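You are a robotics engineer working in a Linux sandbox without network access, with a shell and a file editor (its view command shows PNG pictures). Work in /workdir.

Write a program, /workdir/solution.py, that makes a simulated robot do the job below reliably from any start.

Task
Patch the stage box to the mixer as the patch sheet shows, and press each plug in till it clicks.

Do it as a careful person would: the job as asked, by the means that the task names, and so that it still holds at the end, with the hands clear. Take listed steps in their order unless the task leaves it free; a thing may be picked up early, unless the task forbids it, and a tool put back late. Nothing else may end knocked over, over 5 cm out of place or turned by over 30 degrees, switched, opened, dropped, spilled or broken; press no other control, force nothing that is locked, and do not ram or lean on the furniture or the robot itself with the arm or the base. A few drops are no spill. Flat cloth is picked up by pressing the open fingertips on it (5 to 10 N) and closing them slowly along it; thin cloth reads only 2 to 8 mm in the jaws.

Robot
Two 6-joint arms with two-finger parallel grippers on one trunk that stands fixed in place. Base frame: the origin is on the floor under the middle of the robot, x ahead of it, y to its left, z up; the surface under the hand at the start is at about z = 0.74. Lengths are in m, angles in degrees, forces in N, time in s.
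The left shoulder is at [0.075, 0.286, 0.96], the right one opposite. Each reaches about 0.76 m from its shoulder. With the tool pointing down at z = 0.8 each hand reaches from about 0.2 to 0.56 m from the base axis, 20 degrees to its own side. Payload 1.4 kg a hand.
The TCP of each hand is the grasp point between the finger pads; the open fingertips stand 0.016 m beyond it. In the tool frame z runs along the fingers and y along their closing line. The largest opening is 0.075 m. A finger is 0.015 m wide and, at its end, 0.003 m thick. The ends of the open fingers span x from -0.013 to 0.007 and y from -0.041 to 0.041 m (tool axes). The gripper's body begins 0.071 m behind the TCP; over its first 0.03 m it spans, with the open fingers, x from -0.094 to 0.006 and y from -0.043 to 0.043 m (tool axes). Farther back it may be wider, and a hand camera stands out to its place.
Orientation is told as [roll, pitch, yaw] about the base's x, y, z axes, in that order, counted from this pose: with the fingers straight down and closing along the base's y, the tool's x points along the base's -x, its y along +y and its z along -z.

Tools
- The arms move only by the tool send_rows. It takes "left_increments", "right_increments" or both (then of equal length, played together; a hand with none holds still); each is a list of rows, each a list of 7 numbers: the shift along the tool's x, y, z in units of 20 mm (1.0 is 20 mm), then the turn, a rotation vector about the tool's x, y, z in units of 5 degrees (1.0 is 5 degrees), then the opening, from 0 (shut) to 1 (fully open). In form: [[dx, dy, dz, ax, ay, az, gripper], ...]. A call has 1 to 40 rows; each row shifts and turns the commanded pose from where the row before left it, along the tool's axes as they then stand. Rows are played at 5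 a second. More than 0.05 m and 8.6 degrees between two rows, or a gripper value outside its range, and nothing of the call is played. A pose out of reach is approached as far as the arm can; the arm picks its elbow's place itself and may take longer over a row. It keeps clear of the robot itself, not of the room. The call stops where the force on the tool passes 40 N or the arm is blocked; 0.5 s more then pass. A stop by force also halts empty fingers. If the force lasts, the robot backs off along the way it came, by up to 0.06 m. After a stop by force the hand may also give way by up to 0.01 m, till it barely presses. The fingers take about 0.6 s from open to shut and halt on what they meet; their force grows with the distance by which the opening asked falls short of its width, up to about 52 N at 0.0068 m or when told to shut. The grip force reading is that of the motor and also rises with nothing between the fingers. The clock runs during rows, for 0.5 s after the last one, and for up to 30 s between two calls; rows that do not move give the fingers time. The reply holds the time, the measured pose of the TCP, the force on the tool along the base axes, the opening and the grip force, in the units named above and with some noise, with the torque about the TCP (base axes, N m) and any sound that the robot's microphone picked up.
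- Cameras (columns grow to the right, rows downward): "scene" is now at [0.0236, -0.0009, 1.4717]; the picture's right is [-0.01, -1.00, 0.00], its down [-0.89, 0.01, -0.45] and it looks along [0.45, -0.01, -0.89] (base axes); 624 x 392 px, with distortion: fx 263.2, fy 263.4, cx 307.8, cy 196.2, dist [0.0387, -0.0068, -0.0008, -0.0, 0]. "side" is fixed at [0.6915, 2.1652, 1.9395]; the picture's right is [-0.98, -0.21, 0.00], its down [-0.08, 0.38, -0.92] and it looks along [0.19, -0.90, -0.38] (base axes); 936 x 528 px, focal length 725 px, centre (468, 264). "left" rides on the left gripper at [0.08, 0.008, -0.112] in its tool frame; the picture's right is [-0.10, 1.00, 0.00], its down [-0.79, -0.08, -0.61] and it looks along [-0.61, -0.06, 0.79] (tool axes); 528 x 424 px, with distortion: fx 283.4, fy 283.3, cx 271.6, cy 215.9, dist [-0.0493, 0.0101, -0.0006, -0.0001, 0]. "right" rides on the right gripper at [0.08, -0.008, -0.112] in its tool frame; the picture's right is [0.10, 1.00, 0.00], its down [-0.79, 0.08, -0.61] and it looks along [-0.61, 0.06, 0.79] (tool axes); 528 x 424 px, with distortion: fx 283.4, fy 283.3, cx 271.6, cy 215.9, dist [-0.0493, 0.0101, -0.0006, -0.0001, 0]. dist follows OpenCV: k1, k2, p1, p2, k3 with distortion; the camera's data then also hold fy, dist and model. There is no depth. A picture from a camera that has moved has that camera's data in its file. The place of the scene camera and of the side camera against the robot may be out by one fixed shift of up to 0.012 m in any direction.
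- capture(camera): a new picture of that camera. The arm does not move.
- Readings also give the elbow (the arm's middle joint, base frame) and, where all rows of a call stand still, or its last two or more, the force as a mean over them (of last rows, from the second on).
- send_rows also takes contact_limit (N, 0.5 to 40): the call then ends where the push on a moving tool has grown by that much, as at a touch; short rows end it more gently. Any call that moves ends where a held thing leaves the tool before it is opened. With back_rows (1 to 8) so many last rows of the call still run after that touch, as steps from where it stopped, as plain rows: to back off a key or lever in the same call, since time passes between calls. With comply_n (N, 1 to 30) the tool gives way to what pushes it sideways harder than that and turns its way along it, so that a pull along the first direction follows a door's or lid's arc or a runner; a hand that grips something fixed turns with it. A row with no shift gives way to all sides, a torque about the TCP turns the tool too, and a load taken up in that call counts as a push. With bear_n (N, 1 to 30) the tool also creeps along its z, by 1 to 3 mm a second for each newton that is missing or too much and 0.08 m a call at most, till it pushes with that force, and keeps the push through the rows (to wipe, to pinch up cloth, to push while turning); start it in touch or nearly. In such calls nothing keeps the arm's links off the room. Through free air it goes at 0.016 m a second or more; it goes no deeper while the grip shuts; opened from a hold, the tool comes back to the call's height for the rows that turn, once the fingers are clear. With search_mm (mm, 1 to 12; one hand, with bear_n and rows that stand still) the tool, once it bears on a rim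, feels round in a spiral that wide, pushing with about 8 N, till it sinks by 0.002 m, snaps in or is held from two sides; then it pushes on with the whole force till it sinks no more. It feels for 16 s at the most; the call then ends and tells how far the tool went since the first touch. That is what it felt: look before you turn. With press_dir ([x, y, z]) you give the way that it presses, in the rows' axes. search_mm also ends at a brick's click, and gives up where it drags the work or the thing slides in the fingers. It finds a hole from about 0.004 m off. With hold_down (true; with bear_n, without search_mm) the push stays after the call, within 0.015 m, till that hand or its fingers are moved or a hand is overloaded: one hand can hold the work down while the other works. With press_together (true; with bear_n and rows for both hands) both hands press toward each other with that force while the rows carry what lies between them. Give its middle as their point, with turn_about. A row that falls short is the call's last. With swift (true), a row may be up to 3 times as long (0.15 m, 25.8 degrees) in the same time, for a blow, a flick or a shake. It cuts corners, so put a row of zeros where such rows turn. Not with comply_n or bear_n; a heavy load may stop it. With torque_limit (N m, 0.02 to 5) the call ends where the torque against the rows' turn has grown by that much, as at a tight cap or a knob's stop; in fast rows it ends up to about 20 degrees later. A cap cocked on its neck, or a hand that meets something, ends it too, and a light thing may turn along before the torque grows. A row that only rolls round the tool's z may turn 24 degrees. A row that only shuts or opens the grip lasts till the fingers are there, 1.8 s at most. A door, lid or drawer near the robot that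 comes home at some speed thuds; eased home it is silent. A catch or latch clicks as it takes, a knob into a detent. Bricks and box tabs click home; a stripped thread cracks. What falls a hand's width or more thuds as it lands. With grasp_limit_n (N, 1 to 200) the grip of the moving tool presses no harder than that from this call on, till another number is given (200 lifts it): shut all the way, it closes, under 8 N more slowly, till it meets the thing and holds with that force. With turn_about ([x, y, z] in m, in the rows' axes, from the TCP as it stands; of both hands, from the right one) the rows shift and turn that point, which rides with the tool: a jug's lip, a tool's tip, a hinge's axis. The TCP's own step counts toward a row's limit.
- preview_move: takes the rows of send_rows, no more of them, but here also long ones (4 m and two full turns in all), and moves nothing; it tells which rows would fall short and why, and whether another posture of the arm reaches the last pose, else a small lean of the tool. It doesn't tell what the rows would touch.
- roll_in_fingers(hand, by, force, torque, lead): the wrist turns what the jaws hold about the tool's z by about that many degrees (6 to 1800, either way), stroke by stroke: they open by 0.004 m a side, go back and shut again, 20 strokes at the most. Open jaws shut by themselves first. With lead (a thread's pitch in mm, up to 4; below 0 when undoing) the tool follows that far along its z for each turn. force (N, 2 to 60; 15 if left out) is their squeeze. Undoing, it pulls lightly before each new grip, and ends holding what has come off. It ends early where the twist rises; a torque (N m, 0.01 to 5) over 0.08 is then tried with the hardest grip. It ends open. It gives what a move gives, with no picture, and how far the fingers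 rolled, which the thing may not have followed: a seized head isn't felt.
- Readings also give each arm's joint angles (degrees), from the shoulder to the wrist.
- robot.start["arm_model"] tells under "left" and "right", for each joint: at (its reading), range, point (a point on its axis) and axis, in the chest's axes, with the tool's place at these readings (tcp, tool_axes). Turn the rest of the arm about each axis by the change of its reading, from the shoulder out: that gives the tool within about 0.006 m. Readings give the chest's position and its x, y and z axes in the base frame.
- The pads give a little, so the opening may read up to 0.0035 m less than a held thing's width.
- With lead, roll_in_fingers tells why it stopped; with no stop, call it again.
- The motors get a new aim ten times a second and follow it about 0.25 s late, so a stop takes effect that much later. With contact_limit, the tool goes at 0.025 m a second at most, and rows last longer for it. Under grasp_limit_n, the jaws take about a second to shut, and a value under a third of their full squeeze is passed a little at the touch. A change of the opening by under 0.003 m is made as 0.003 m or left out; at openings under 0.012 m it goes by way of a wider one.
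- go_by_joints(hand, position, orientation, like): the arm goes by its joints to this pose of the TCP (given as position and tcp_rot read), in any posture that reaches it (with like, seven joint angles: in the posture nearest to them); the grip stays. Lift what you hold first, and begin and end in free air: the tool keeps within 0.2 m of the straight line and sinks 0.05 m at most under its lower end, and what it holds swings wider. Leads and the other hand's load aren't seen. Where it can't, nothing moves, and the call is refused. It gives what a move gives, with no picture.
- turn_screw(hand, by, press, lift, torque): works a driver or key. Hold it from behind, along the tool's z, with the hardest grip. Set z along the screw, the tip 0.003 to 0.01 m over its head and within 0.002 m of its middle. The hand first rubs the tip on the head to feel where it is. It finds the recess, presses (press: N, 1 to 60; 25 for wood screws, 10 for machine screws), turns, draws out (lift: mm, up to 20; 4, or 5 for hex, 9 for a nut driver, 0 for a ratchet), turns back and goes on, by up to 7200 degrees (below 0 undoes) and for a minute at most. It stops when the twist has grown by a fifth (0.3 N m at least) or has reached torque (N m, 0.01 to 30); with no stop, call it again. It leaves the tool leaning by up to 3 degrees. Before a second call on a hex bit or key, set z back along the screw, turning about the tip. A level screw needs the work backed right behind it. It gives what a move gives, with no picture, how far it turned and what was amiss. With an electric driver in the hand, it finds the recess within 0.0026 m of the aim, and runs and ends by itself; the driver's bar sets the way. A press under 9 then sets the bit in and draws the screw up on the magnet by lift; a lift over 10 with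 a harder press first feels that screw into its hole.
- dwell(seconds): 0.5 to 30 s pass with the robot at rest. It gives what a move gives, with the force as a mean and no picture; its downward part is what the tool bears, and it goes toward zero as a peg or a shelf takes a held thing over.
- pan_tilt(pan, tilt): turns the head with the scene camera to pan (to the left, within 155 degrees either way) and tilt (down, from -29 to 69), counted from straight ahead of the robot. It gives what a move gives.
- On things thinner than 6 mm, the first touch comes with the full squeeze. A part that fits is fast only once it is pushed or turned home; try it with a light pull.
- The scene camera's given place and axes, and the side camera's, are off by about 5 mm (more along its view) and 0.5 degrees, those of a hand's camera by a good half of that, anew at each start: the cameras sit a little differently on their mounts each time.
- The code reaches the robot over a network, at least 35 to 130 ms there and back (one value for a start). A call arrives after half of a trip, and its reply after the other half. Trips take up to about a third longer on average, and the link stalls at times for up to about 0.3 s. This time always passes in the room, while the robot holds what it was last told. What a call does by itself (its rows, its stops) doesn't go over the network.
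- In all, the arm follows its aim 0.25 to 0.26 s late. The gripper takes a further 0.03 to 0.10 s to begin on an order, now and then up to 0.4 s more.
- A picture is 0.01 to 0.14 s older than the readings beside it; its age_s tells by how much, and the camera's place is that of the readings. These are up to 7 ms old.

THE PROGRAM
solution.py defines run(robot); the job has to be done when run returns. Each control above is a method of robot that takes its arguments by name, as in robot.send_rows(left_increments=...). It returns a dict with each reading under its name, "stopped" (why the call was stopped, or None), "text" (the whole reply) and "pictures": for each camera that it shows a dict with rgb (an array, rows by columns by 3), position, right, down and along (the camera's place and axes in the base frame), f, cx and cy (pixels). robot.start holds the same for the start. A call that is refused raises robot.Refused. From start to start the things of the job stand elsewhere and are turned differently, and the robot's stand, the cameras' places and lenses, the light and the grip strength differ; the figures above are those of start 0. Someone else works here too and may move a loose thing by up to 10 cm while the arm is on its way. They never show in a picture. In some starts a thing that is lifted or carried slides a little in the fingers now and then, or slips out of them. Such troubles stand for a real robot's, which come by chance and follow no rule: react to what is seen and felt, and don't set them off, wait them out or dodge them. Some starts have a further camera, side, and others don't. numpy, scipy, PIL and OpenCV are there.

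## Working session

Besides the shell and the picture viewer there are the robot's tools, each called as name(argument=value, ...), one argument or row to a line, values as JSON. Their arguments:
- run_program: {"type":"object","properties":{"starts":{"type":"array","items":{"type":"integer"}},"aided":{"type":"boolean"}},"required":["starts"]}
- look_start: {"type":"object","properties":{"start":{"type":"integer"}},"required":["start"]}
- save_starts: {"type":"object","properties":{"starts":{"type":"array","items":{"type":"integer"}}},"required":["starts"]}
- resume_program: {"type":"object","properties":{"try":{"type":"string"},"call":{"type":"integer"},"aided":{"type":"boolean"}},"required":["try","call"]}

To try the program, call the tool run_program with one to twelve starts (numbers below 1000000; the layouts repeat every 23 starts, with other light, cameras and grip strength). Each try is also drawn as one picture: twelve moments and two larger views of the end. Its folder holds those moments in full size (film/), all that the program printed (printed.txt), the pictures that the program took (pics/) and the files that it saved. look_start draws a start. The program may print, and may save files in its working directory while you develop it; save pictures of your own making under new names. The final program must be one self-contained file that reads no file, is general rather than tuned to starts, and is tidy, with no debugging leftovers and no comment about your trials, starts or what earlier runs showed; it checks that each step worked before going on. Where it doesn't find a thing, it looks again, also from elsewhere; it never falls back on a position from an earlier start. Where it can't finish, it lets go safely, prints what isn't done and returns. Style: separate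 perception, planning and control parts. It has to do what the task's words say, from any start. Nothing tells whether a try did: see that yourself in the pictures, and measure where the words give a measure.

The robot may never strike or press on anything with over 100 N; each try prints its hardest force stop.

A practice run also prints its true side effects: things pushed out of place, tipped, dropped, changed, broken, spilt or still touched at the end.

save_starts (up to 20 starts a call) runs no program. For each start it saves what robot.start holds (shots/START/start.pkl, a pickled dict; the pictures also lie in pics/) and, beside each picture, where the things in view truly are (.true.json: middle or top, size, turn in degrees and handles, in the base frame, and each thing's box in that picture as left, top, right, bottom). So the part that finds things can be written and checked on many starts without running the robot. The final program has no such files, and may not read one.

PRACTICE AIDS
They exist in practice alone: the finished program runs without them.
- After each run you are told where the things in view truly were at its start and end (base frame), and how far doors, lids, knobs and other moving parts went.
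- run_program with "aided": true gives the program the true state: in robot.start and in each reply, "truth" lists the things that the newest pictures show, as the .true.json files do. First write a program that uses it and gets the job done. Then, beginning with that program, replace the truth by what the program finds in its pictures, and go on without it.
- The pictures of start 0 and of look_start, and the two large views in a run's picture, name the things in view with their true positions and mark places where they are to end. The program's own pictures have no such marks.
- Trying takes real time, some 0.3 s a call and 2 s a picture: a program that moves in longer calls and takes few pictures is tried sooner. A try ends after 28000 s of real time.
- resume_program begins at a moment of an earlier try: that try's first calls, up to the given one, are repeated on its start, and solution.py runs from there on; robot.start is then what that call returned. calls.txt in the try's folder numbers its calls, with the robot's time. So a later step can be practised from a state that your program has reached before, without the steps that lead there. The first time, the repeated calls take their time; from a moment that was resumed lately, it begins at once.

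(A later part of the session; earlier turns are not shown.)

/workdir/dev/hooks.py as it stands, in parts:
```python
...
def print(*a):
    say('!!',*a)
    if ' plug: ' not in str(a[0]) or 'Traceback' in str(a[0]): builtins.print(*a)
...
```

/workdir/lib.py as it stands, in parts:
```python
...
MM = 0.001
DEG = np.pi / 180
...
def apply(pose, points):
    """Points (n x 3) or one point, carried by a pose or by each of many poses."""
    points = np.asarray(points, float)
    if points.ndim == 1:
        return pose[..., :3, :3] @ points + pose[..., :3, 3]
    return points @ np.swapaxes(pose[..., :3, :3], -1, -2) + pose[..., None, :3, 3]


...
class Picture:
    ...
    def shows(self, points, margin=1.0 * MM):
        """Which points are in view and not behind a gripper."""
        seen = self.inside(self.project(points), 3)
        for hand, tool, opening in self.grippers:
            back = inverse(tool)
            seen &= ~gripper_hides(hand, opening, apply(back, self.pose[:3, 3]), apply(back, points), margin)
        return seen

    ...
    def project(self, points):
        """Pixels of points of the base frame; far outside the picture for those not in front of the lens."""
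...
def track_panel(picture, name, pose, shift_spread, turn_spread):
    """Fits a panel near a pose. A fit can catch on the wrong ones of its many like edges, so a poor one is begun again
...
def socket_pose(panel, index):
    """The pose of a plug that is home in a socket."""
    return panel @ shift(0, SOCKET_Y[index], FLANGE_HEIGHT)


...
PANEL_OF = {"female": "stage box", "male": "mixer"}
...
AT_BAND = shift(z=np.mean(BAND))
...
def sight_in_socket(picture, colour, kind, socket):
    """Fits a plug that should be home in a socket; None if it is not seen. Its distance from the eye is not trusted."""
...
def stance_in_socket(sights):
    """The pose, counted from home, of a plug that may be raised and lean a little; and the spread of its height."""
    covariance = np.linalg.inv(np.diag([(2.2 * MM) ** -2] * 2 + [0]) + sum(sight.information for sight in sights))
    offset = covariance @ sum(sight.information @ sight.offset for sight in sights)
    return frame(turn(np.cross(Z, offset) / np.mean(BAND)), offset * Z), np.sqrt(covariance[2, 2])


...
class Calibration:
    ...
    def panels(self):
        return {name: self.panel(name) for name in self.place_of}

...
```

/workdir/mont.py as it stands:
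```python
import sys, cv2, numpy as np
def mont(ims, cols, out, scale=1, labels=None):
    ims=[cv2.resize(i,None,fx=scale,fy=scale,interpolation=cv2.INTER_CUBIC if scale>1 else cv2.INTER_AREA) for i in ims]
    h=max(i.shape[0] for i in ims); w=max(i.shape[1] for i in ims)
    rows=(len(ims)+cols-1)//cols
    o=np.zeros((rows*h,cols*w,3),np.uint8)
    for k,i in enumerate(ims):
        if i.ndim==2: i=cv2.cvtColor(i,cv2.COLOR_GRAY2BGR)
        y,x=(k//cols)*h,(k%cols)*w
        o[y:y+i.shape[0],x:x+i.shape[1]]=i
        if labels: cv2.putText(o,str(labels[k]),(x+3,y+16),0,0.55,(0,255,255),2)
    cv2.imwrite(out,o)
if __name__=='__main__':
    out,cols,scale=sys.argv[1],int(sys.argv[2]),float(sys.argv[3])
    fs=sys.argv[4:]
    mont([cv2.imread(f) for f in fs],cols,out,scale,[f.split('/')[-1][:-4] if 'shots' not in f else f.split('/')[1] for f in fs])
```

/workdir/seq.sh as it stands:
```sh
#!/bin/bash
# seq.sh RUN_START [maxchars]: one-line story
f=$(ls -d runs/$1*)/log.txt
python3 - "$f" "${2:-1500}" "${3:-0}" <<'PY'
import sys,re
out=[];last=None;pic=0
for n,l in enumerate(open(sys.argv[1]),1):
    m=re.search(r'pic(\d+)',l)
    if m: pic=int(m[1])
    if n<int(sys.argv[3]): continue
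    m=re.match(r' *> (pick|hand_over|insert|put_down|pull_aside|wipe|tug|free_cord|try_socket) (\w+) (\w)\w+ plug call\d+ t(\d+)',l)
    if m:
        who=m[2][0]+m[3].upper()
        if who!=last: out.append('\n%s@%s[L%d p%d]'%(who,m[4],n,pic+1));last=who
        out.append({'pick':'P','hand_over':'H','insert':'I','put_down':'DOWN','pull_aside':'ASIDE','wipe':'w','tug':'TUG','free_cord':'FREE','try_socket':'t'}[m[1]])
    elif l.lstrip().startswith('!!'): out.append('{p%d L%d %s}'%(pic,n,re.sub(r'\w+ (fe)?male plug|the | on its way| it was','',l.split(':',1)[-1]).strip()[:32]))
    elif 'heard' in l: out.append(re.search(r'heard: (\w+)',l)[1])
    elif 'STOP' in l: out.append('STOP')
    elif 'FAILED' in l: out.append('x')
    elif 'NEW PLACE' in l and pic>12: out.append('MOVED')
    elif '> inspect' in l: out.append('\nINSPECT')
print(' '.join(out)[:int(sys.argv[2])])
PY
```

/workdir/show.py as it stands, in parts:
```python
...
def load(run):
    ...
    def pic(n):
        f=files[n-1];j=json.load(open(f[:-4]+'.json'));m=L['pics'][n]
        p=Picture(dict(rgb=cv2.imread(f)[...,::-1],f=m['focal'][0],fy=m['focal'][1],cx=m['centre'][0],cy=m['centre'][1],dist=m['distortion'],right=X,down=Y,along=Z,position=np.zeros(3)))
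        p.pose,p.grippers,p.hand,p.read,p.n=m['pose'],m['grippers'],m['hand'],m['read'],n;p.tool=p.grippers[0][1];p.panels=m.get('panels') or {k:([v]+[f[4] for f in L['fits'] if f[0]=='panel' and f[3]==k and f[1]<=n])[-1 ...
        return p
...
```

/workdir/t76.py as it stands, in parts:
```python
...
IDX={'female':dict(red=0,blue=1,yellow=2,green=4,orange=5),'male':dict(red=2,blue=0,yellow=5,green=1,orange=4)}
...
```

View /workdir/runs/041_start91/film.png

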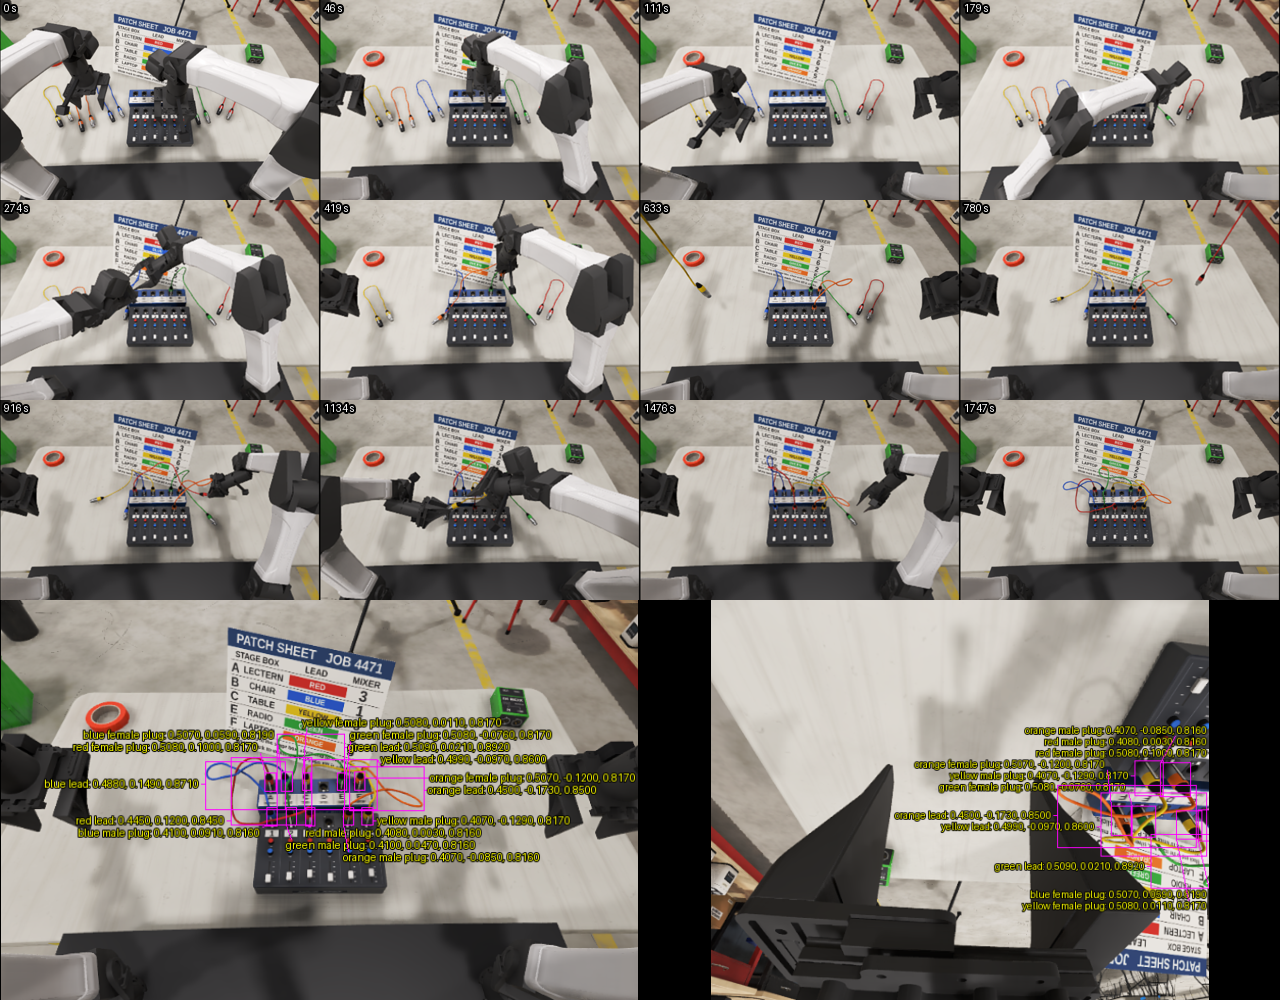

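```bash
cd /workdir && for s in 91 109; do sed -n '/^> inspect/,$p' runs/041_start$s/log.txt | grep -A1 "blue female share\|orange female share" | grep -v "^--" | cut -c1-150; done; cat multi.py | head -30
```

```text
 pic175 left fit blue female share 0.82 n64 sc2.9 fr0.24 st1 [ 0.2  0.4  0.7 -5.3 -0.4  0.3] 
    sight [-0.   3.3  0.6] -1.1292129722743345 2.641122039299213
 pic175 left fit orange female share 0.86 n37 sc2.7 fr0.17 st1 [-0.4  0.   1.2 -1.1 -1.1  2.5] 
    sight [-1.   0.6  1.2] 0.6442295921814314 1.5977464204201017
 pic176 right fit blue female share 0.99 n56 sc3.0 fr0.17 st1 [-0.9  0.4  5.3 -3.6 -3.1 -0.6] 
    sight [-2.6  2.4  5.2] 5.625610713942466 1.6248239846471655
 pic176 right fit orange female share 0.84 n24 sc2.8 frnan st1 [ 0.  -0.2  1.9  0.5 -3.1 -3.5] 
    sight [-1.7 -0.4  1.8] -0.09825635044280531 3.1612927976926524
 pic177 left fit blue female share 0.93 n73 sc3.5 fr0.24 st1 [-0.1  0.6  2.4 -5.9 -0.8 -0.3] 
    sight [-0.5  3.9  2.3] 1.1760684642540413 2.129394703379073
 pic178 right fit blue female share 0.87 n66 sc3.1 fr0.19 st1 [-0.7  0.5  3.2 -6.6 -2.2 -0.5] 
    sight [-1.9  4.2  3. ] 2.6373401417740507 2.03825216994929
 pic179 left fit blue female share 0.76 n35 sc1.2 fr0.21 st0 [ 0.2 -0.7 -0.4 -5.  -0.7 -0.1] 
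    sight [-0.2  2.1 -0.5] -2.9393262555003346 3.275663437974317
 pic180 right fit blue female share 0.94 n48 sc2.7 fr0.14 st1 [-1.1  0.4  6.4 -3.5 -2.   4. ] 
    sight [-2.3  2.3  6.3] 7.251214082185638 2.5290201527839757
 pic192 left fit blue female share 0.89 n70 sc3.2 fr0.22 st1 [ 0.3  0.1 -0.8  1.   0.8  2.5] 
    sight [ 0.8 -0.5 -0.8] 0.00017355807640655327 2.3159357226790602
 pic192 left fit orange female share 0.73 n19 sc1.6 fr0.17 st0 [ 0.3  0.1  2.4  2.1 -0.3 -0. ] BAD
 pic192 left fit yellow female share 0.89 n61 sc3.7 fr0.17 st1 [ 0.2 -0.1 -0.8  2.8  0.7  1. ] 
 pic193 right fit blue female share 0.92 n44 sc2.6 fr0.18 st1 [-0.3 -0.1  1.3  0.6  0.3  2.2] 
    sight [-0.2 -0.4  1.3] 1.003560098575745 1.682802618539968
 pic193 right fit orange female share 0.73 n25 sc3.6 frnan st1 [ 0.6 -0.7 -0.5 -1.1  1.7  0. ] 
    sight [ 1.5 -0.1 -0.5] 1.2294748054288371 3.2244427741691046
 pic194 left fit orange female share 0.98 n58 sc3.6 fr0.20 st1 [-0.2  0.1  1.   1.4  2.5  2.3] 
    sight [ 1.1 -0.7  1. ] 1.6580270747151775 1.4244516970681085
 pic195 right fit orange female share 0.93 n73 sc3.8 fr0.19 st1 [ 0.2 -0.2  1.2 -0.1  0.8  0.4] 
    sight [ 0.6 -0.1  1.2] 1.6716808013554028 2.0882058923163296
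 pic196 left fit orange female share 0.93 n31 sc2.9 fr0.13 st1 [-0.3 -0.1  1.6  1.   0.3  0.5] 
    sight [-0.2 -0.7  1.6] 2.0266362675437852 2.4318118022957647
 pic197 right fit orange female share 0.63 n31 sc3.2 fr0.15 st1 [-0.9 -0.2  3.2  0.9  0.6 11.6] 
    sight [-0.6 -0.7  3.2] 2.135636772099473 3.633378151322654
"""python3 multi.py RUN:pic,pic RUN:pic ... [-c cols] [-s scale] [-r]"""
from show import *
a=sys.argv[1:];opt=lambda k,d:float(a.pop(a.index(k)+1)) if k in a else d
sc=opt('-s',1.0);cols=int(opt('-c',3));raw='-r' in a;ims=[];names=[]
for x in a:
    if x[0]=='-': continue
    run,ns=x.split(':');L,pic,d=load(run.replace('/','_start'))
    for n in [k for part in ns.split(',') for k in range(int(part.split('-')[0]),int(part.split('-')[-1])+1)]:
        p=pic(n);im=cv2.resize(np.ascontiguousarray(p.rgb[...,::-1]),None,fx=sc,fy=sc,interpolation=cv2.INTER_CUBIC if sc>1 else cv2.INTER_AREA)
        for f in L['fits']:
            if f[1]!=n or raw: continue
            p.pose=f[2]
            if f[0]=='plug': dots(im,p.project(apply(f[5],plug_edges(p,f[5],f[3],f[4],f[6])[:,:3])),sc,(255,0,255))
            else: dots(im,p.project(apply(f[4],PANEL_EDGES[f[3]][:,:3])),sc,(0,255,0))
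        ims.append(im);names.append(f'{run}:{n} {p.hand[0]}')
mont(ims,cols,'v/a.png',1,names)
```

```bash
cd /workdir && cat > crop.py <<'EOF'
"""python3 crop.py RUN/S:pics:colour:kind ..."""
from show import *
ims=[];names=[]
for x in sys.argv[1:]:
    run,ns,colour,kind=x.split(':');L,pic,d=load(run.replace('/','_start'))
    for n in map(int,ns.split(',')):
        p=pic(n);f=[f for f in L['fits'] if f[0]=='plug' and f[1]==n and f[3]==colour and f[4]==kind][-1]
        c=np.clip(p.project(apply(f[5],20*MM*Z)),(80,80),(448,344)).astype(int)
        ims.append(cv2.resize(np.ascontiguousarray(p.rgb[c[1]-80:c[1]+80,c[0]-80:c[0]+80,::-1]),None,fx=2.5,fy=2.5,interpolation=cv2.INTER_CUBIC));names.append(f'{run}:{n}')
mont(ims,3,'v/a.png',1,names)
EOF
python3 crop.py 041/91:175,176,177,178:blue:female 041/109:194,195:orange:female
```

```text
(no output)
```

View /workdir/v/a.png

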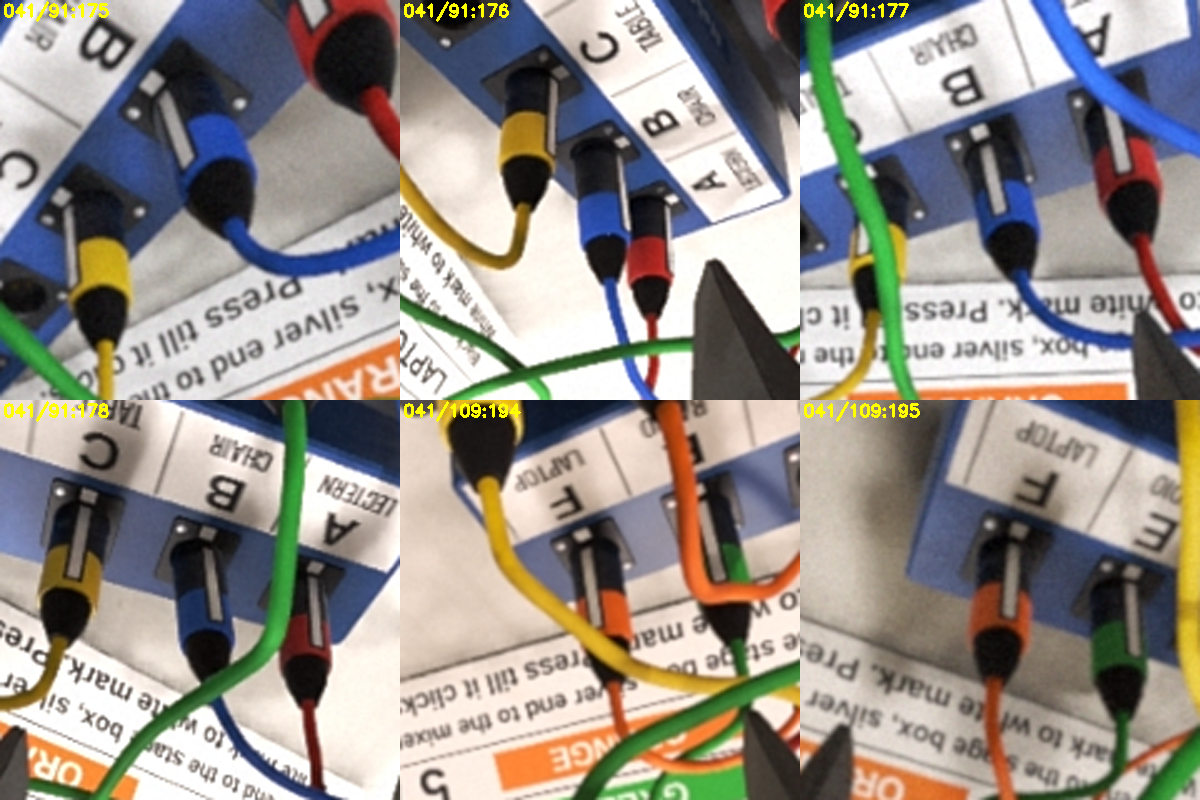

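```bash
cd /workdir && ./seq.sh 041_start91 1500; ./seq.sh 041_start109 1500; cat > t83.py <<'EOF'
from t76 import *
run,colour,kind,n0=sys.argv[1:5]
L,pic,d=load(run);name=PANEL_OF[kind]
for n in range(int(n0),len(L['pics'])+1):
    p=pic(n);s=socket_pose(p.panels[name],IDX[kind][colour]);b=apply(s,AT_BAND[:3,3])
    if np.linalg.norm(p.pose[:3,3]-b)>0.3 or not p.shows(b[None])[0]: continue
    f=track_panel(p,name,p.panels[name],5*MM,.7*DEG)
    if f.share<.65 or f.count<60: continue
    r=sight_in_socket(p,colour,kind,socket_pose(f.pose,IDX[kind][colour]))
    if r: st,sp=stance_in_socket([r]);print(n,r.offset*1000,'h %.1f +- %.1f'%(st[2,3]*1000,sp*1000),end=' | ')
print()
EOF
python3 t83.py 041_start91 blue female 45; python3 t83.py 041_start109 orange female 60; python3 - <<'EOF'
import glob,re,numpy as np
H=[]
for f in sorted(glob.glob('/workdir/runs/04[01]_*/log.txt')):
    for m in re.finditer(r"'(\w+) (\w+) plug': np.float64\(([-\d.]+)\)",open(f).read()):
        H.append(float(m[3]))
        if H[-1]>1.2: print(f.split('/')[3],m[1],m[2],m[3])
print(len(H),np.percentile(H,[0,5,25,50,75,95]))
EOF
ls runs/041_start91
```

```text
gF@111[L36 p17] P H I t snap 
bF@232[L102 p32] P H I t snap 
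oF@347[L158 p45] P H I t snap 
oM@458[L216 p58] P H I t snap 
yF@599[L273 p73] P H I t snap 
rF@747[L330 p86] P H I t snap 
rM@888[L388 p99] P H I t snap 
yM@1008[L444 p113] P H H H I t snap 
bM@1275[L525 p138] P H I t snap 
gM@1464[L581 p155] P H H x I t snap 
INSPECT {p180 L717 !! All leads are patched as shee} {p180 L718 !! SEATED 10}

gF@121[L36 p17] P H I t snap 
bF@232[L98 p31] P H I t snap 
oF@356[L166 p46] P H I t snap 
oM@484[L223 p59] P H I t snap 
yF@622[L283 p74] P H I t snap 
rF@775[L348 p88] P H I t t snap 
rM@978[L452 p108] P DOWN P H I t snap 
yM@1142[L523 p126] P H H I t snap 
bM@1332[L587 p143] P H {p149 L608 is not in right hand} thud P {p152 L625 right hand did not get to its pl} P {p152 L630 is nowhere to be seen} P {p152 L634 is nowhere to be seen} P H H I t snap 
gM@1664[L707 p172] P H I t t snap 
INSPECT {p197 L849 !! All leads are patched as shee} {p197 L850 !! SEATED 10 bM4}
82 [ 0.3  0.3 -0.4] h -0.2 +- 1.4 | 83 [-0.7 -0.1  0.5] h 0.3 +- 1.2 | 84 [-0.4  0.1  0.3] h 0.1 +- 1.1 | 85 [ 0.5  0.4 -0.3] h -0.1 +- 1.0 | 95 [-0.1  0.2  0.1] h 0.0 +- 1.0 | 96 [ 0.1  0.1 -0.2] h -0.1 +- 0.8 | 97 [ 0.2  0.  -0.2] h -0.2 +- 0.7 | 98 [ 0.3 -0.1 -0.3] h -0.2 +- 0.7 | 107 [ 0.8 -0.1 -0.4] h 0.2 +- 2.2 | 108 [-0.2  0.   0.3] h 0.2 +- 1.0 | 109 [0.2 0.1 0.1] h 0.2 +- 0.9 | 110 [-0.9 -0.   0.5] h 0.2 +- 0.9 | 111 [-0.6 -0.1  0.4] h 0.2 +- 0.9 | 112 [-0.8 -0.1  0.5] h 0.2 +- 0.9 | 151 [-1.3 -0.4  1.2] h 0.7 +- 1.1 | 152 [ 0.8 -0.3 -0.2] h 0.0 +- 1.0 | 153 [ 0.2 -0.5 -0. ] h 0.0 +- 0.9 | 154 [-0.7 -0.4  0.4] h 0.2 +- 0.9 | 168 [-0.9  4.7  2.5] h 2.7 +- 1.0 | 175 [-0.   3.3  0.6] h -1.1 +- 2.6 | 176 [-2.6  2.4  5.2] h 5.6 +- 1.6 | 177 [-0.5  3.9  2.3] h 1.2 +- 2.1 | 178 [-1.9  4.2  3. ] h 2.6 +- 2.0 | 179 [-0.2  2.1 -0.5] h -2.9 +- 3.3 | 180 [-2.3  2.3  6.3] h 7.3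 +- 2.5 | 
83 [ 1.2 -1.4  1.2] h 2.0 +- 1.3 | 84 [ 1.4 -1.6  1. ] h 1.8 +- 1.1 | 85 [-0.3 -0.2  2.5] h 2.5 +- 1.0 | 86 [-0.3 -0.1  2.6] h 2.5 +- 1.1 | 87 [-0.5  0.   2.6] h 2.5 +- 1.0 | 116 [0.8 1.6 1. ] h 1.1 +- 1.0 | 122 [ 0.1 -0.5  1.9] h 2.0 +- 0.9 | 123 [ 0.1 -0.7  1.7] h 1.8 +- 0.8 | 124 [-0.1 -0.7  1.9] h 2.0 +- 0.8 | 125 [-0.5 -0.4  2.2] h 2.1 +- 0.9 | 150 [-0.5 -0.7 -1.2] h -0.3 +- 6.4 | 153 [-0.8 -0.7  3.7] h 2.7 +- 2.6 | 157 [1.1 0.7 0.7] h 1.6 +- 2.0 | 191 [ 0.9 -0.2  1.2] h 1.7 +- 1.7 | 193 [ 1.5 -0.1 -0.5] h 1.2 +- 3.2 | 194 [ 1.1 -0.7  1. ] h 1.7 +- 1.4 | 195 [ 0.6 -0.1  1.2] h 1.7 +- 2.1 | 196 [-0.2 -0.7  1.6] h 2.0 +- 2.4 | 197 [-0.6 -0.7  3.2] h 2.1 +- 3.6 | 
040_start107 green female 2.3
040_start107 orange female 1.9
040_start92 blue female 1.7
040_start99 blue male 1.4
041_start109 orange female 2.1
041_start91 blue female 3.1
230 [-6.3 -0.3  0.1  0.3  0.5  1. ]
calls.txt
film
film.png
log.pkl
log.txt
pics
printed.txt
solution.py
```

```bash
cd /workdir && ls && wc -l src/* && grep -n "RAISED" src/*
```

```text
bad.sh
build.py
crop.py
dev
e1.py
e2.py
e3.py
e4.py
e5.py
e6.py
e7.py
gaps.py
hos.py
ins.sh
kin.py
lg.sh
lib.py
lib35.py
mkresume.py
mont.py
multi.py
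peek.py
pics
runs
scenes.py
seated.py
seq.sh
shots
show.py
solution.py
src
src_020
src_023
src_026
src_032
src_034
src_035
src_040
src_041
start0
t1.py
t10.py
t11.py
t12.py
t13.py
t14.py
t15.py
t16.py
t17.py
t18.py
t19.py
t2.py
t20.py
t21.py
t22.py
t23.py
t24.py
t25.py
t26.py
t27.py
t28.py
t29.py
t3.py
t30.py
t31.py
t32.py
t33.py
t34.py
t35.py
t36.py
t37.py
t38.py
t39.py
t4.py
t40.py
t41.py
t42.py
t43.py
t44.py
t45.py
t46.py
t47.py
t48.py
t49.py
t5.py
t50.py
t51.py
t52.py
t53.py
t54.py
t55.py
t56.py
t57.py
t58.py
t59.py
t6.py
t60.py
t61.py
t62.py
t63.py
t64.py
t65.py
t66.py
t67.py
t68.py
t69.py
t7.py
t70.py
t71.py
t72.pkl
t72.py
t73.py
t74.py
t75.py
t76.py
t77.py
t78.py
t79.py
t8.py
t80.py
t81.py
t82.py
t83.py
t9.py
tab.py
tab.sh
tries.pkl
v
where.py
wm.py
    44 src/00_head.py
   137 src/10_geometry.py
    73 src/12_gripper.py
   249 src/20_picture.py
   142 src/30_panels.py
   350 src/35_plugs.py
    74 src/40_sheet.py
    87 src/50_calibration.py
   247 src/60_space.py
   369 src/65_grasps.py
   151 src/70_control.py
   784 src/80_job.py
  2707 total
src/35_plugs.py:14:SILVER, RAISED = 0.4, 3.2 * MM
src/35_plugs.py:246:    return stance[2, 3] + 2.5 * spread < RAISED
src/80_job.py:325:            self.room.seated += [plug] * int(height < RAISED)
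src/80_job.py:744:            amiss += [plug for plug in plugs if heights.get(plug, unseen) > RAISED]
```

```bash
cd /workdir && sed -n 1,420p src/80_job.py
```

```text
# ======================================================================================================================
# The job
# ======================================================================================================================

CALIBRATION_VIEWS = [(0.26, (0, -5, 0)), (0.21, (-20, -30, -25)), (0.22, (15, 10, -70)), (0.22, (-15, 5, 35)),
                     (0.2, (10, -40, 10))]
INSPECTION_VIEWS = [(hand, orientation) for orientation in ((0, -25, -50), (0, -22, -15), (0, -12, -80)) for hand in HANDS]
END_ON, STEEP = 22 * DEG, 0.62
SOCKET_TRIES = [(0, None), (0, 14 * MM * Y), (1.5 * MM, -14 * MM * Y), (-1.5 * MM, 17 * MM * X), (3 * MM, -18 * MM * X),
                (-3 * MM, None)]


def odds_near(points, hint, spread):
    return (1 + (np.linalg.norm((points - hint)[:, :2], axis=1) / spread) ** 2) ** -2.0


class Plug:
    """One end of a lead: its socket, its last known pose, the odds of its stripe being on each side of that pose, and
    the lines of sight along which it has been found."""

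    def __init__(self, colour, kind, socket_name):
        self.colour, self.kind, self.panel = colour, kind, PANEL_OF[kind]
        self.index = SOCKET_NAMES[self.panel].index(socket_name)
        self.pose, self.odds, self.partner = None, np.ones(len(SIDES)), None
        self.sight_lines, self.seen_twice = [], False
        self.setbacks, self.hold_ups, self.failed_grasps, self.failed_meetings = 0, 0, [], []

    def __str__(self):
        return f"{self.colour} {self.kind} plug"

    def socket(self, calibration):
        return socket_pose(calibration.panel(self.panel), self.index)

    def middle(self):
        return apply(self.pose, 22 * MM * Z)

    def mismatch(self, fit):
        """Below 0 where a fit of the lead's colour looks like this end rather than the other."""
        looks = np.nan_to_num(fit.front - SILVER) * (10 if self.kind == "female" else -10)
        near = self.pose is not None and np.linalg.norm(fit.pose[:3, 3] - self.pose[:3, 3]) < 0.015
        return max(looks, -1.5) - 0.7 * near + 2 * (1 - fit.share)

    def note(self, fit, picture, afresh=False):
        """Takes in a fit, rolled to where the stripe most likely is after all that has been seen of it."""
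        odds = stripe_evidence(picture, fit, self.colour)
        if not afresh:
            odds *= np.roll(self.odds, round(step_between(fit.pose, unrolled(fit.pose, self.pose))[5] / SIDES[1]))
        best = (np.exp(3 * np.cos(SIDES - SIDES[:, None])) @ odds).argmax()
        if fit.with_stripe and np.cos(SIDES[best]) > 0.8:
            best = 0
        self.pose, self.odds = fit.pose @ frame(turn(SIDES[best] * Z)), np.maximum(np.roll(odds, -best) / odds.max(), 0.002)

    def note_find(self, fit, picture, table):
        """Takes in a fit from a search. Unless the plug lies on the table, one picture tells its distance poorly."""
        self.note(fit, picture, afresh=True)
        band = apply(fit.pose, AT_BAND[:3, 3])
        line = band, unit(band - picture.pose[:3, 3])
        change = crossing_shift(*line, self.sight_lines)
        self.sight_lines, self.seen_twice = self.sight_lines[-3:] + [line], change is not None
        if self.seen_twice and np.abs(apply(fit.pose, PLUG_SPINE)[:, 2] - table - PLUG_RADIUS).max() > 7 * MM:
            self.pose = frame(position=change) @ self.pose


class Job:
    """Carries out the patch, one plug after the other."""

    def __init__(self, robot):
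        self.calibration = Calibration()
        self.arms = Arms(robot, self.calibration)
        self.room = Room(self.calibration)
        self.plugs, self.random = [], np.random.default_rng(0)
        self.hand = self.held = self.leash = self.picked_at = None
        self.looks_in_vain, self.checked_panels = 0, set()

    # ---- getting about

    def posture(self, hand):
        return Posture(hand, self.arms.joints(hand), self.arms.opening(hand), self.held if hand == self.hand else None)

    def travel(self, hand, joints, opening=None, stride=3):
        """Goes to joint angles by a free way; the fingers are set first. An empty hand works free of a cord that has
        hooked on."""
        if np.abs(joints - self.arms.joints(hand)).max() < 1.5 * DEG and opening is None:
            return
        if opening is not None:
            self.arms.grip(hand, opening)
        for _ in range(6):
            if self.arms.travel(hand, self.route(hand, joints), stride):
                return
            if hand == self.hand:
                break
            self.give_way(hand)
            stride = 1
        raise HeldUp(hand)

    def route(self, hand, joints):
        load = (self.held, self.leash) if hand == self.hand else ()
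        return plan_route(self.room, hand, self.arms.joints(hand), joints, self.arms.opening(hand), self.posture(OTHER[hand]), *load)

    def give_way(self, hand):
        joints = plan_giving_way(self.room, hand, self.arms.tool(hand), self.arms.lags[hand], self.posture(OTHER[hand]), self.random)
        with suppress(Trouble):
            self.arms.travel(hand, self.route(hand, joints), 1)

    def travel_to(self, hand, pose, opening=None):
        joints, margin = solve_joints(hand, pose)
        if margin < 0.5 * DEG:
            raise Trouble(f"the {hand} hand cannot reach its place")
        self.travel(hand, joints, opening)

    def park(self, hand):
        self.travel(hand, PARKING[hand])

    def view(self, hand, target, distance, orientation, opening=None):
        """A picture of a point, with the tool about at an orientation that is given as for the left hand."""
        self.park(OTHER[hand])
        rotation = tool_rotation(*np.multiply(orientation, (SIDE[hand], 1, SIDE[hand])))
        self.travel(hand, plan_view(self.room, hand, np.asarray(target), distance, rotation, self.posture(OTHER[hand])), opening)
        return self.arms.picture(hand)

    def look_down(self, target, distance, wobble=0.0, slant=0.0):
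        """A picture from above, by the nearer hand or by the one that holds a plug."""
        hand = self.hand or HANDS[int(target[1] < self.mixer_row()[1] / 2)]
        out = target - arm_base(hand)
        orientation = (0, 8 - slant, SIDE[hand] * np.arctan2(out[1], out[0]) / DEG) + self.random.normal(0, wobble, 3) * (1, 1, 2)
        return self.view(hand, target, distance, orientation, None if self.hand else FULL_OPENING)

    def places(self):
        """Points on the table and on the panels at which a plug might lie."""
        points = box_corners(np.arange(0.17, 0.7, 0.02), np.arange(-0.75, 0.75, 0.04), [0])
        points[:, 2] = self.room.ground(points) + PLUG_RADIUS
        return points[(self.room.sheet.gap(points) > 0) & (self.room.gap_to_panels(points) > 0.5 * PLUG_RADIUS)]

    def sweep(self, points, odds, count, wobble=0.0):
        """Yields pictures that cover more and more of some points, the likeliest first. What lies by a panel is easily
        overlooked."""
        nearness = np.exp(-((points[:, None] - points) ** 2 @ (1, 1, 4)) / 0.07 ** 2)
        plainness = np.where(self.room.gap_to_panels(points) > 0.05, 0.98, 0.75)
        for _ in range(count):
            aim = (nearness @ odds).argmax()
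            odds = odds * (1 - 0.6 * nearness[aim])
            try:
                picture = self.look_down(points[aim], 0.3, wobble)
            except Trouble:
                continue
            yield picture
            eye = picture.pose[:3, 3]
            seen = [picture.shows(points + 0.03 * way) for way in (X, -X, Y, -Y)] + [
                unit(eye - points)[:, 2] > STEEP, ~behind_panels(picture.panels, eye, points, 5 * MM), ~picture.under_cords(points)]
            odds = odds * (1 - plainness * np.all(seen, 0))

    # ---- the panels

    def mixer_row(self):
        """The middle of the mixer's sockets, as far as it is known yet."""
        for name, behind in zip(PANELS, (0, 0.12)):
            if name in self.calibration.place_of:
                return apply(self.calibration.panel(name), -behind * X)
        return np.array([0.4, -0.05, NOMINAL_TABLE + PANEL_HEIGHT])

    def note_panel(self, picture, name, fit, leeway):
        """Takes in a panel's fit. If that is off by more than the leeway, the panel has been moved."""
        moved = name not in self.calibration.place_of or separation(self.calibration.panel(name), fit.pose)[0] > leeway
        self.calibration.add_sight(picture.hand, picture.read, picture.pose, name, fit, moved)

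    def sight_panels(self, picture, leeway):
        """Looks for the panels anywhere in a picture."""
        fits = {name: find_panel(picture, name, self.calibration.table() + PANEL_HEIGHT) for name in PANELS}
        for name in filter(fits.get, PANELS):
            self.note_panel(picture, name, fits[name], leeway)
        if any(fits.values()):
            self.calibration.solve()

    def calibrate(self):
        """Shows the panels to each hand's camera from several sides."""
        for hand in HANDS:
            pictures = []
            for distance, orientation in CALIBRATION_VIEWS * 3:
                lost = len(pictures) > 0 and len(self.calibration.sights[hand]) < len(pictures)
                target = self.mixer_row() + (0.02, 0.02 * SIDE[hand], 0) + lost * self.random.uniform(-1, 1, 3) * (0.06, 0.15, 0)
                try:
                    pictures.append(self.view(hand, target, distance + 0.05 * lost, orientation, FULL_OPENING))
                except Trouble:
                    continue
                self.sight_panels(pictures[-1], 0.045 if len(self.calibration.sights[hand]) < 5 else 0.02)
                if len(self.calibration.place_of) == len(PANELS):
                    self.room.keep_off_sheet()
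                    if len(pictures) >= len(CALIBRATION_VIEWS) and len(self.calibration.sights[hand]) >= 6:
                        break
            else:
                raise Trouble(f"the {hand} hand's camera does not find the mixer and the stage box")
            self.calibration.mount_fits[hand] = fit_mount(hand, pictures)
            self.calibration.solve()

    def find_panel_again(self, name):
        """Looks ever farther round for a panel that may have been moved."""
        for wobble in (0, 8, 12, 16, 20, 20):
            target = apply(self.calibration.panel(name), -0.02 * X) + self.random.normal(0, wobble, 3) * (2 * MM, 6 * MM, 0)
            with suppress(Trouble):
                picture = self.look_down(target, 0.25 + 2 * MM * wobble, wobble)
                fit = find_panel(picture, name, self.calibration.table() + PANEL_HEIGHT, 48 * DEG)
                if fit and self.room.admits_panel(fit.pose):
                    self.note_panel(picture, name, fit, 3 * MM)
                    self.calibration.solve()
                    return self.checked_panels.add(name)

    def panels_in_place(self, picture):
        """Checks the panels that a picture shows enough of, and looks for any that is not where it was."""
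        for name in PANELS:
            fit = track_panel(picture, name, self.calibration.panel(name), 5 * MM, 2 * DEG)
            steep = unit(picture.pose[:3, 3] - fit.pose[:3, 3])[2] > 0.5
            if steep and fit.expected > 60 and (fit.share < 0.35 or separation(self.calibration.panel(name), fit.pose)[0] > 0.012):
                self.find_panel_again(name)

    # ---- the sheet

    def read_sheet(self):
        """Looks at the sheet till each of its cells has read the same twice, and lists the plugs that it calls for."""
        readings = {(row, column): [] for row in range(len(ROW_X)) for column in COLUMN_Y}
        target, sheet = apply(self.calibration.panel("stage box"), (0.2, 0, 0.07)), None
        for number in range(16):
            wobble = self.random.normal(0, min(number / 3, 1), 3)
            try:
                picture = self.view(HANDS[(number + 1) % 2], target + wobble * (0, 0.03 if sheet is not None else 0.1, 0.02),
                                    0.38, (0, -46, 0) + 6 * wobble, FULL_OPENING)
            except Trouble:
                continue
            pose = find_sheet(picture, self.calibration.table())
            if pose is None:
                continue
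            sheet = pose
            self.room.keep_off_sheet(sheet)
            for cell, texts in readings.items():
                texts += filter(None, [read_cell(picture, sheet, *cell)])
            unsure = unsure_cells(readings)
            if not unsure:
                break
            target = apply(sheet, np.mean([(ROW_X[row], 0.6 * COLUMN_Y[column], 0) for row, column in unsure], 0))
        else:
            raise Trouble("the patch sheet cannot be read")
        for row in range(len(ROW_X)):
            ends = [Plug(readings[row, "lead"][-1], kind, readings[row, PANEL_OF[kind]][-1]) for kind in KINDS]
            ends[0].partner, ends[1].partner = ends[::-1]
            self.plugs += ends

    # ---- finding plugs

    def loose_plugs(self):
        return [plug for plug in self.plugs if plug not in self.room.seated]

    def scan(self, picture, colours, near=None):
        """Notes the loose plugs of some colours that a picture shows (within 0.15 of a point), and returns them."""
        found, table = [], self.calibration.table()

        def worth_trying(spot):
            return (-picture.rays([spot])[0, 2] > STEEP and all(picture.off_ray(spot, band) > 0.015 for band in seated)
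                    and (near is None or picture.off_ray(spot, near) < 0.15))

        for colour in colours:
            seated = [apply(plug.socket(self.calibration), AT_BAND[:3, 3]) for plug in self.room.seated if plug.colour == colour]
            ends = [plug for plug in self.loose_plugs() if plug.colour == colour]
            least_score = 2.3 if any(end.setbacks for end in ends) else 2.8
            fits = find_plugs(picture, colour, None if ends[1:] else ends[0].kind, table, worth_trying, least_score) if ends else []
            fits = [fit for fit in fits if all(separation(fit.pose, plug.socket(self.calibration))[0] > 0.015 for plug in self.room.seated)]
            for plug, fit in sorted(((plug, fit) for plug in ends for fit in fits), key=lambda pair: pair[0].mismatch(pair[1])):
                if plug not in found and fit in fits and (plug.mismatch(fit) < 0 or len(ends) == 1):
                    plug.note_find(fit, picture, table)
                    found.append(plug)
                    fits.remove(fit)
        return found

    def survey(self):
        points, beside_mixer = self.places(), apply(self.calibration.panel("mixer"), [(-0.07, y, 0) for y in (-0.29, 0.26, 0.4)])
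        for picture in self.sweep(points, np.max([odds_near(points, hint, 0.15) for hint in beside_mixer], 0), 8):
            self.scan(picture, {plug.colour for plug in self.plugs if plug.pose is None})
            if all(plug.pose is not None for plug in self.plugs):
                break

    def look_closely(self, plug):
        """Looks where a plug is thought to lie, and at what lies round it. Returns whether it is there."""
        target = plug.middle()
        target[2] = min(target[2], self.room.ground(target) + 0.03)
        try:
            picture = self.look_down(target, 0.22, min(6 * plug.setbacks, 15), 35 * (abs(plug.pose[2, 2]) > 0.8))
        except Trouble:
            return False
        found = self.scan(picture, HUES, target)
        if plug not in found:
            fit = fit_plug(picture, plug.colour, plug.kind, plug.pose, springs(0.012, 10 * DEG, AT_BAND))
            other_end = plug.partner not in self.room.seated and plug.mismatch(fit) > plug.partner.mismatch(fit)
            if fit.good() and fit.count > 30 and fit.score > 2 and not other_end:
                plug.note_find(fit, picture, self.calibration.table())
                found.append(plug)
        self.panels_in_place(picture)
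        return plug in found and np.linalg.norm(plug.middle() - target) < 0.06

    def look_into_sockets(self, plugs):
        """Looks at plugs of one panel from side after side, till each is surely home in its socket. Returns how far above
        home each that is there stands."""
        name, sights, unsure = plugs[0].panel, {}, plugs
        for hand, orientation in INSPECTION_VIEWS:
            target = np.mean([apply(plug.socket(self.calibration), 0.015 * Z) for plug in unsure], 0)
            try:
                picture = self.view(hand, target, 0.22, orientation, FULL_OPENING)
            except Trouble:
                continue
            panel = track_panel(picture, name, self.calibration.panel(name), 5 * MM, 0.7 * DEG)
            if panel.share < 0.4:
                self.find_panel_again(name)
                continue
            for plug in unsure:
                sight = sight_in_socket(picture, plug.colour, plug.kind, socket_pose(panel.pose, plug.index))
                if sight is not None:
                    sights.setdefault(plug, []).append(sight)
                    plug.pose = home_pose(plug.socket(self.calibration), plug.kind) @ stance_in_socket(sights[plug])[0]
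            unsure = [plug for plug in unsure if plug not in sights or not surely_home(sights[plug])]
            if not unsure:
                break
        return {plug: stance_in_socket(sights[plug])[0][2, 3] for plug in sights}

    def locate(self, plug):
        """Ends with the plug's pose known from a close look, or else from two looks from farther off."""
        if plug.pose is not None and separation(plug.pose, plug.socket(self.calibration))[0] < 0.04:
            height = self.look_into_sockets([plug]).get(plug, np.inf)
            self.room.seated += [plug] * int(height < RAISED)
            if height < np.inf:
                return
        for _ in range(2):
            before = plug.pose
            if before is not None and self.look_closely(plug):
                return
            if plug.pose is before:
                break
        points, hints = self.places(), [end.middle() for end in (plug, plug.partner) if end.pose is not None] + [self.mixer_row()]
        odds = odds_near(points, hints[0], 0.1) + 0.02 + 0.15 * (np.abs(self.room.gap_to_panels(points - 0.02 * Z) - 0.03) < 0.03)
        if plug.partner in self.room.seated:
            odds *= np.clip((CORD_LENGTH + 0.08 - np.linalg.norm(points - plug.partner.middle(), axis=1)) / 0.2, 0, 1)
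        looked_in_vain = False
        for picture in self.sweep(points, odds, 10, min(5 * plug.setbacks, 12)):
            if plug in self.scan(picture, [plug.colour]):
                if looked_in_vain and plug.seen_twice or self.look_closely(plug):
                    return
                looked_in_vain = True
        raise Trouble(f"the {plug} is nowhere to be seen")

    def refit(self, plug, picture, shifts, turns, about=AT_BAND, at_socket=False):
        """Follows a plug into a new picture; returns its pose with the roll it had, or None if it is not seen. At its
        socket its nose need not show, but its stripe has to while it is put in. Once in, the key keeps it from rolling."""
        before, keyed = plug.pose, stands_in(plug.pose, plug.socket(self.calibration)) and not at_socket
        if abs(unit(picture.pose[:3, 3] - plug.middle()) @ before[:3, 2]) > np.cos(END_ON):
            return before
        fit = fit_plug(picture, plug.colour, plug.kind, before, springs(shifts, turns, about), not (at_socket or keyed))
        if not fit.good() or at_socket and not fit.with_stripe:
            return None
        if keyed:
            plug.pose = unrolled(fit.pose, before)
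        else:
            plug.note(fit, picture)
        return unrolled(fit.pose, before)

    # ---- handling a plug

    def trailed(self, plug, point):
        """Where a plug's tail will be once the other end of its cord has been taken to a point."""
        tail = apply(plug.pose, TAIL * Z)
        slack = np.sqrt(max((CORD_LENGTH - 0.06) ** 2 - (point[2] - tail[2]) ** 2, 0.01))
        way = (point - tail) * (1, 1, 0)
        return tail + unit(way) * max(np.linalg.norm(way) - slack, 0)

    def planner(self, plug):
        partner, socket = plug.partner, plug.socket(self.calibration)
        if partner in self.room.seated:
            point, spare = apply(partner.socket(self.calibration), TAIL * Z), 0.09 + 0.015 * min(plug.setbacks, 4)
        else:
            point, spare = self.trailed(plug if partner.pose is None else partner, apply(socket, (TAIL + 0.03) * Z)), 0.05
        self.leash = Leash(point, CORD_LENGTH - spare)
        return GraspPlanner(self.room, socket, self.leash, plug.setbacks, plug.failed_meetings)

    def neighbours(self, *plugs):
        others = [other for other in self.loose_plugs() if other not in plugs and other.pose is not None]
        return np.array([apply(other.pose, PLUG_SPINE) for other in others]).reshape(-1, 3)

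    def in_hand(self):
        """The held plug's pose."""
        return self.arms.tool(self.hand) @ inverse(self.held)

    def check_grip(self, plug):
        if not self.arms.holds_plug(self.hand):
            raise Trouble(f"the {plug} is not in the {self.hand} hand")

    def study_grasp(self, plug, at_socket=False):
        """Sees how the plug sits in the hand that holds it, and returns the picture. Behind a cord it is not taken to
        have slipped far."""
        self.check_grip(plug)
        picture = self.arms.picture(self.hand)
        plug.pose = picture.tool @ inverse(self.held)
        across = unit(self.held[:3, 1] * (1, 1, 0))
        pinch = frame(np.c_[np.cross(across, Z), across, Z], self.held[2, 3] * Z)
        hidden = at_socket and picture.under_cords(apply(plug.pose, PLUG_SPINE[1:]), plug.colour).any()
        for give in (0.8,) if hidden else (2.5, 7):
            seen = self.refit(plug, picture, (give * MM, MM, give * MM), (2 * DEG, 2.4 * give * DEG, 10 * DEG), pinch, at_socket)
            if seen is not None:
                break
        self.held, self.looks_in_vain = inverse(plug.pose) @ picture.tool, self.looks_in_vain + 1 if seen is None else 0
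        return picture

    def close_in(self, plug, hand, planned, grasp, seen):
        """From the backed-off pose, takes the open fingers round a plug, with its roll as planned, and shuts them. The
        hand looks once more on the way, and must have seen the plug at least once."""
        self.arms.settle(hand, unrolled(plug.pose, planned) @ grasp @ shift(z=-22 * MM), 2 * MM, tries=2)
        if self.refit(plug, self.arms.picture(hand), (2 if seen else 4) * MM, (2 * DEG, 2 * DEG, 10 * DEG)) is None and not seen:
            raise Trouble(f"the {hand} hand does not see the {plug}")
        self.arms.settle(hand, unrolled(plug.pose, planned) @ grasp, 1.2 * MM, tries=3)
        self.arms.grip(hand, 0)

    def let_go(self, hand):
        if hand == self.hand:
            self.hand = self.held = None
        shut_on = self.arms.opening(hand) if self.arms.grips[hand] == 0 else 0
        self.arms.grip(hand, max(self.arms.grips[hand], np.clip(shut_on + 13 * MM, LEAVING_OPENING, FULL_OPENING)))
```

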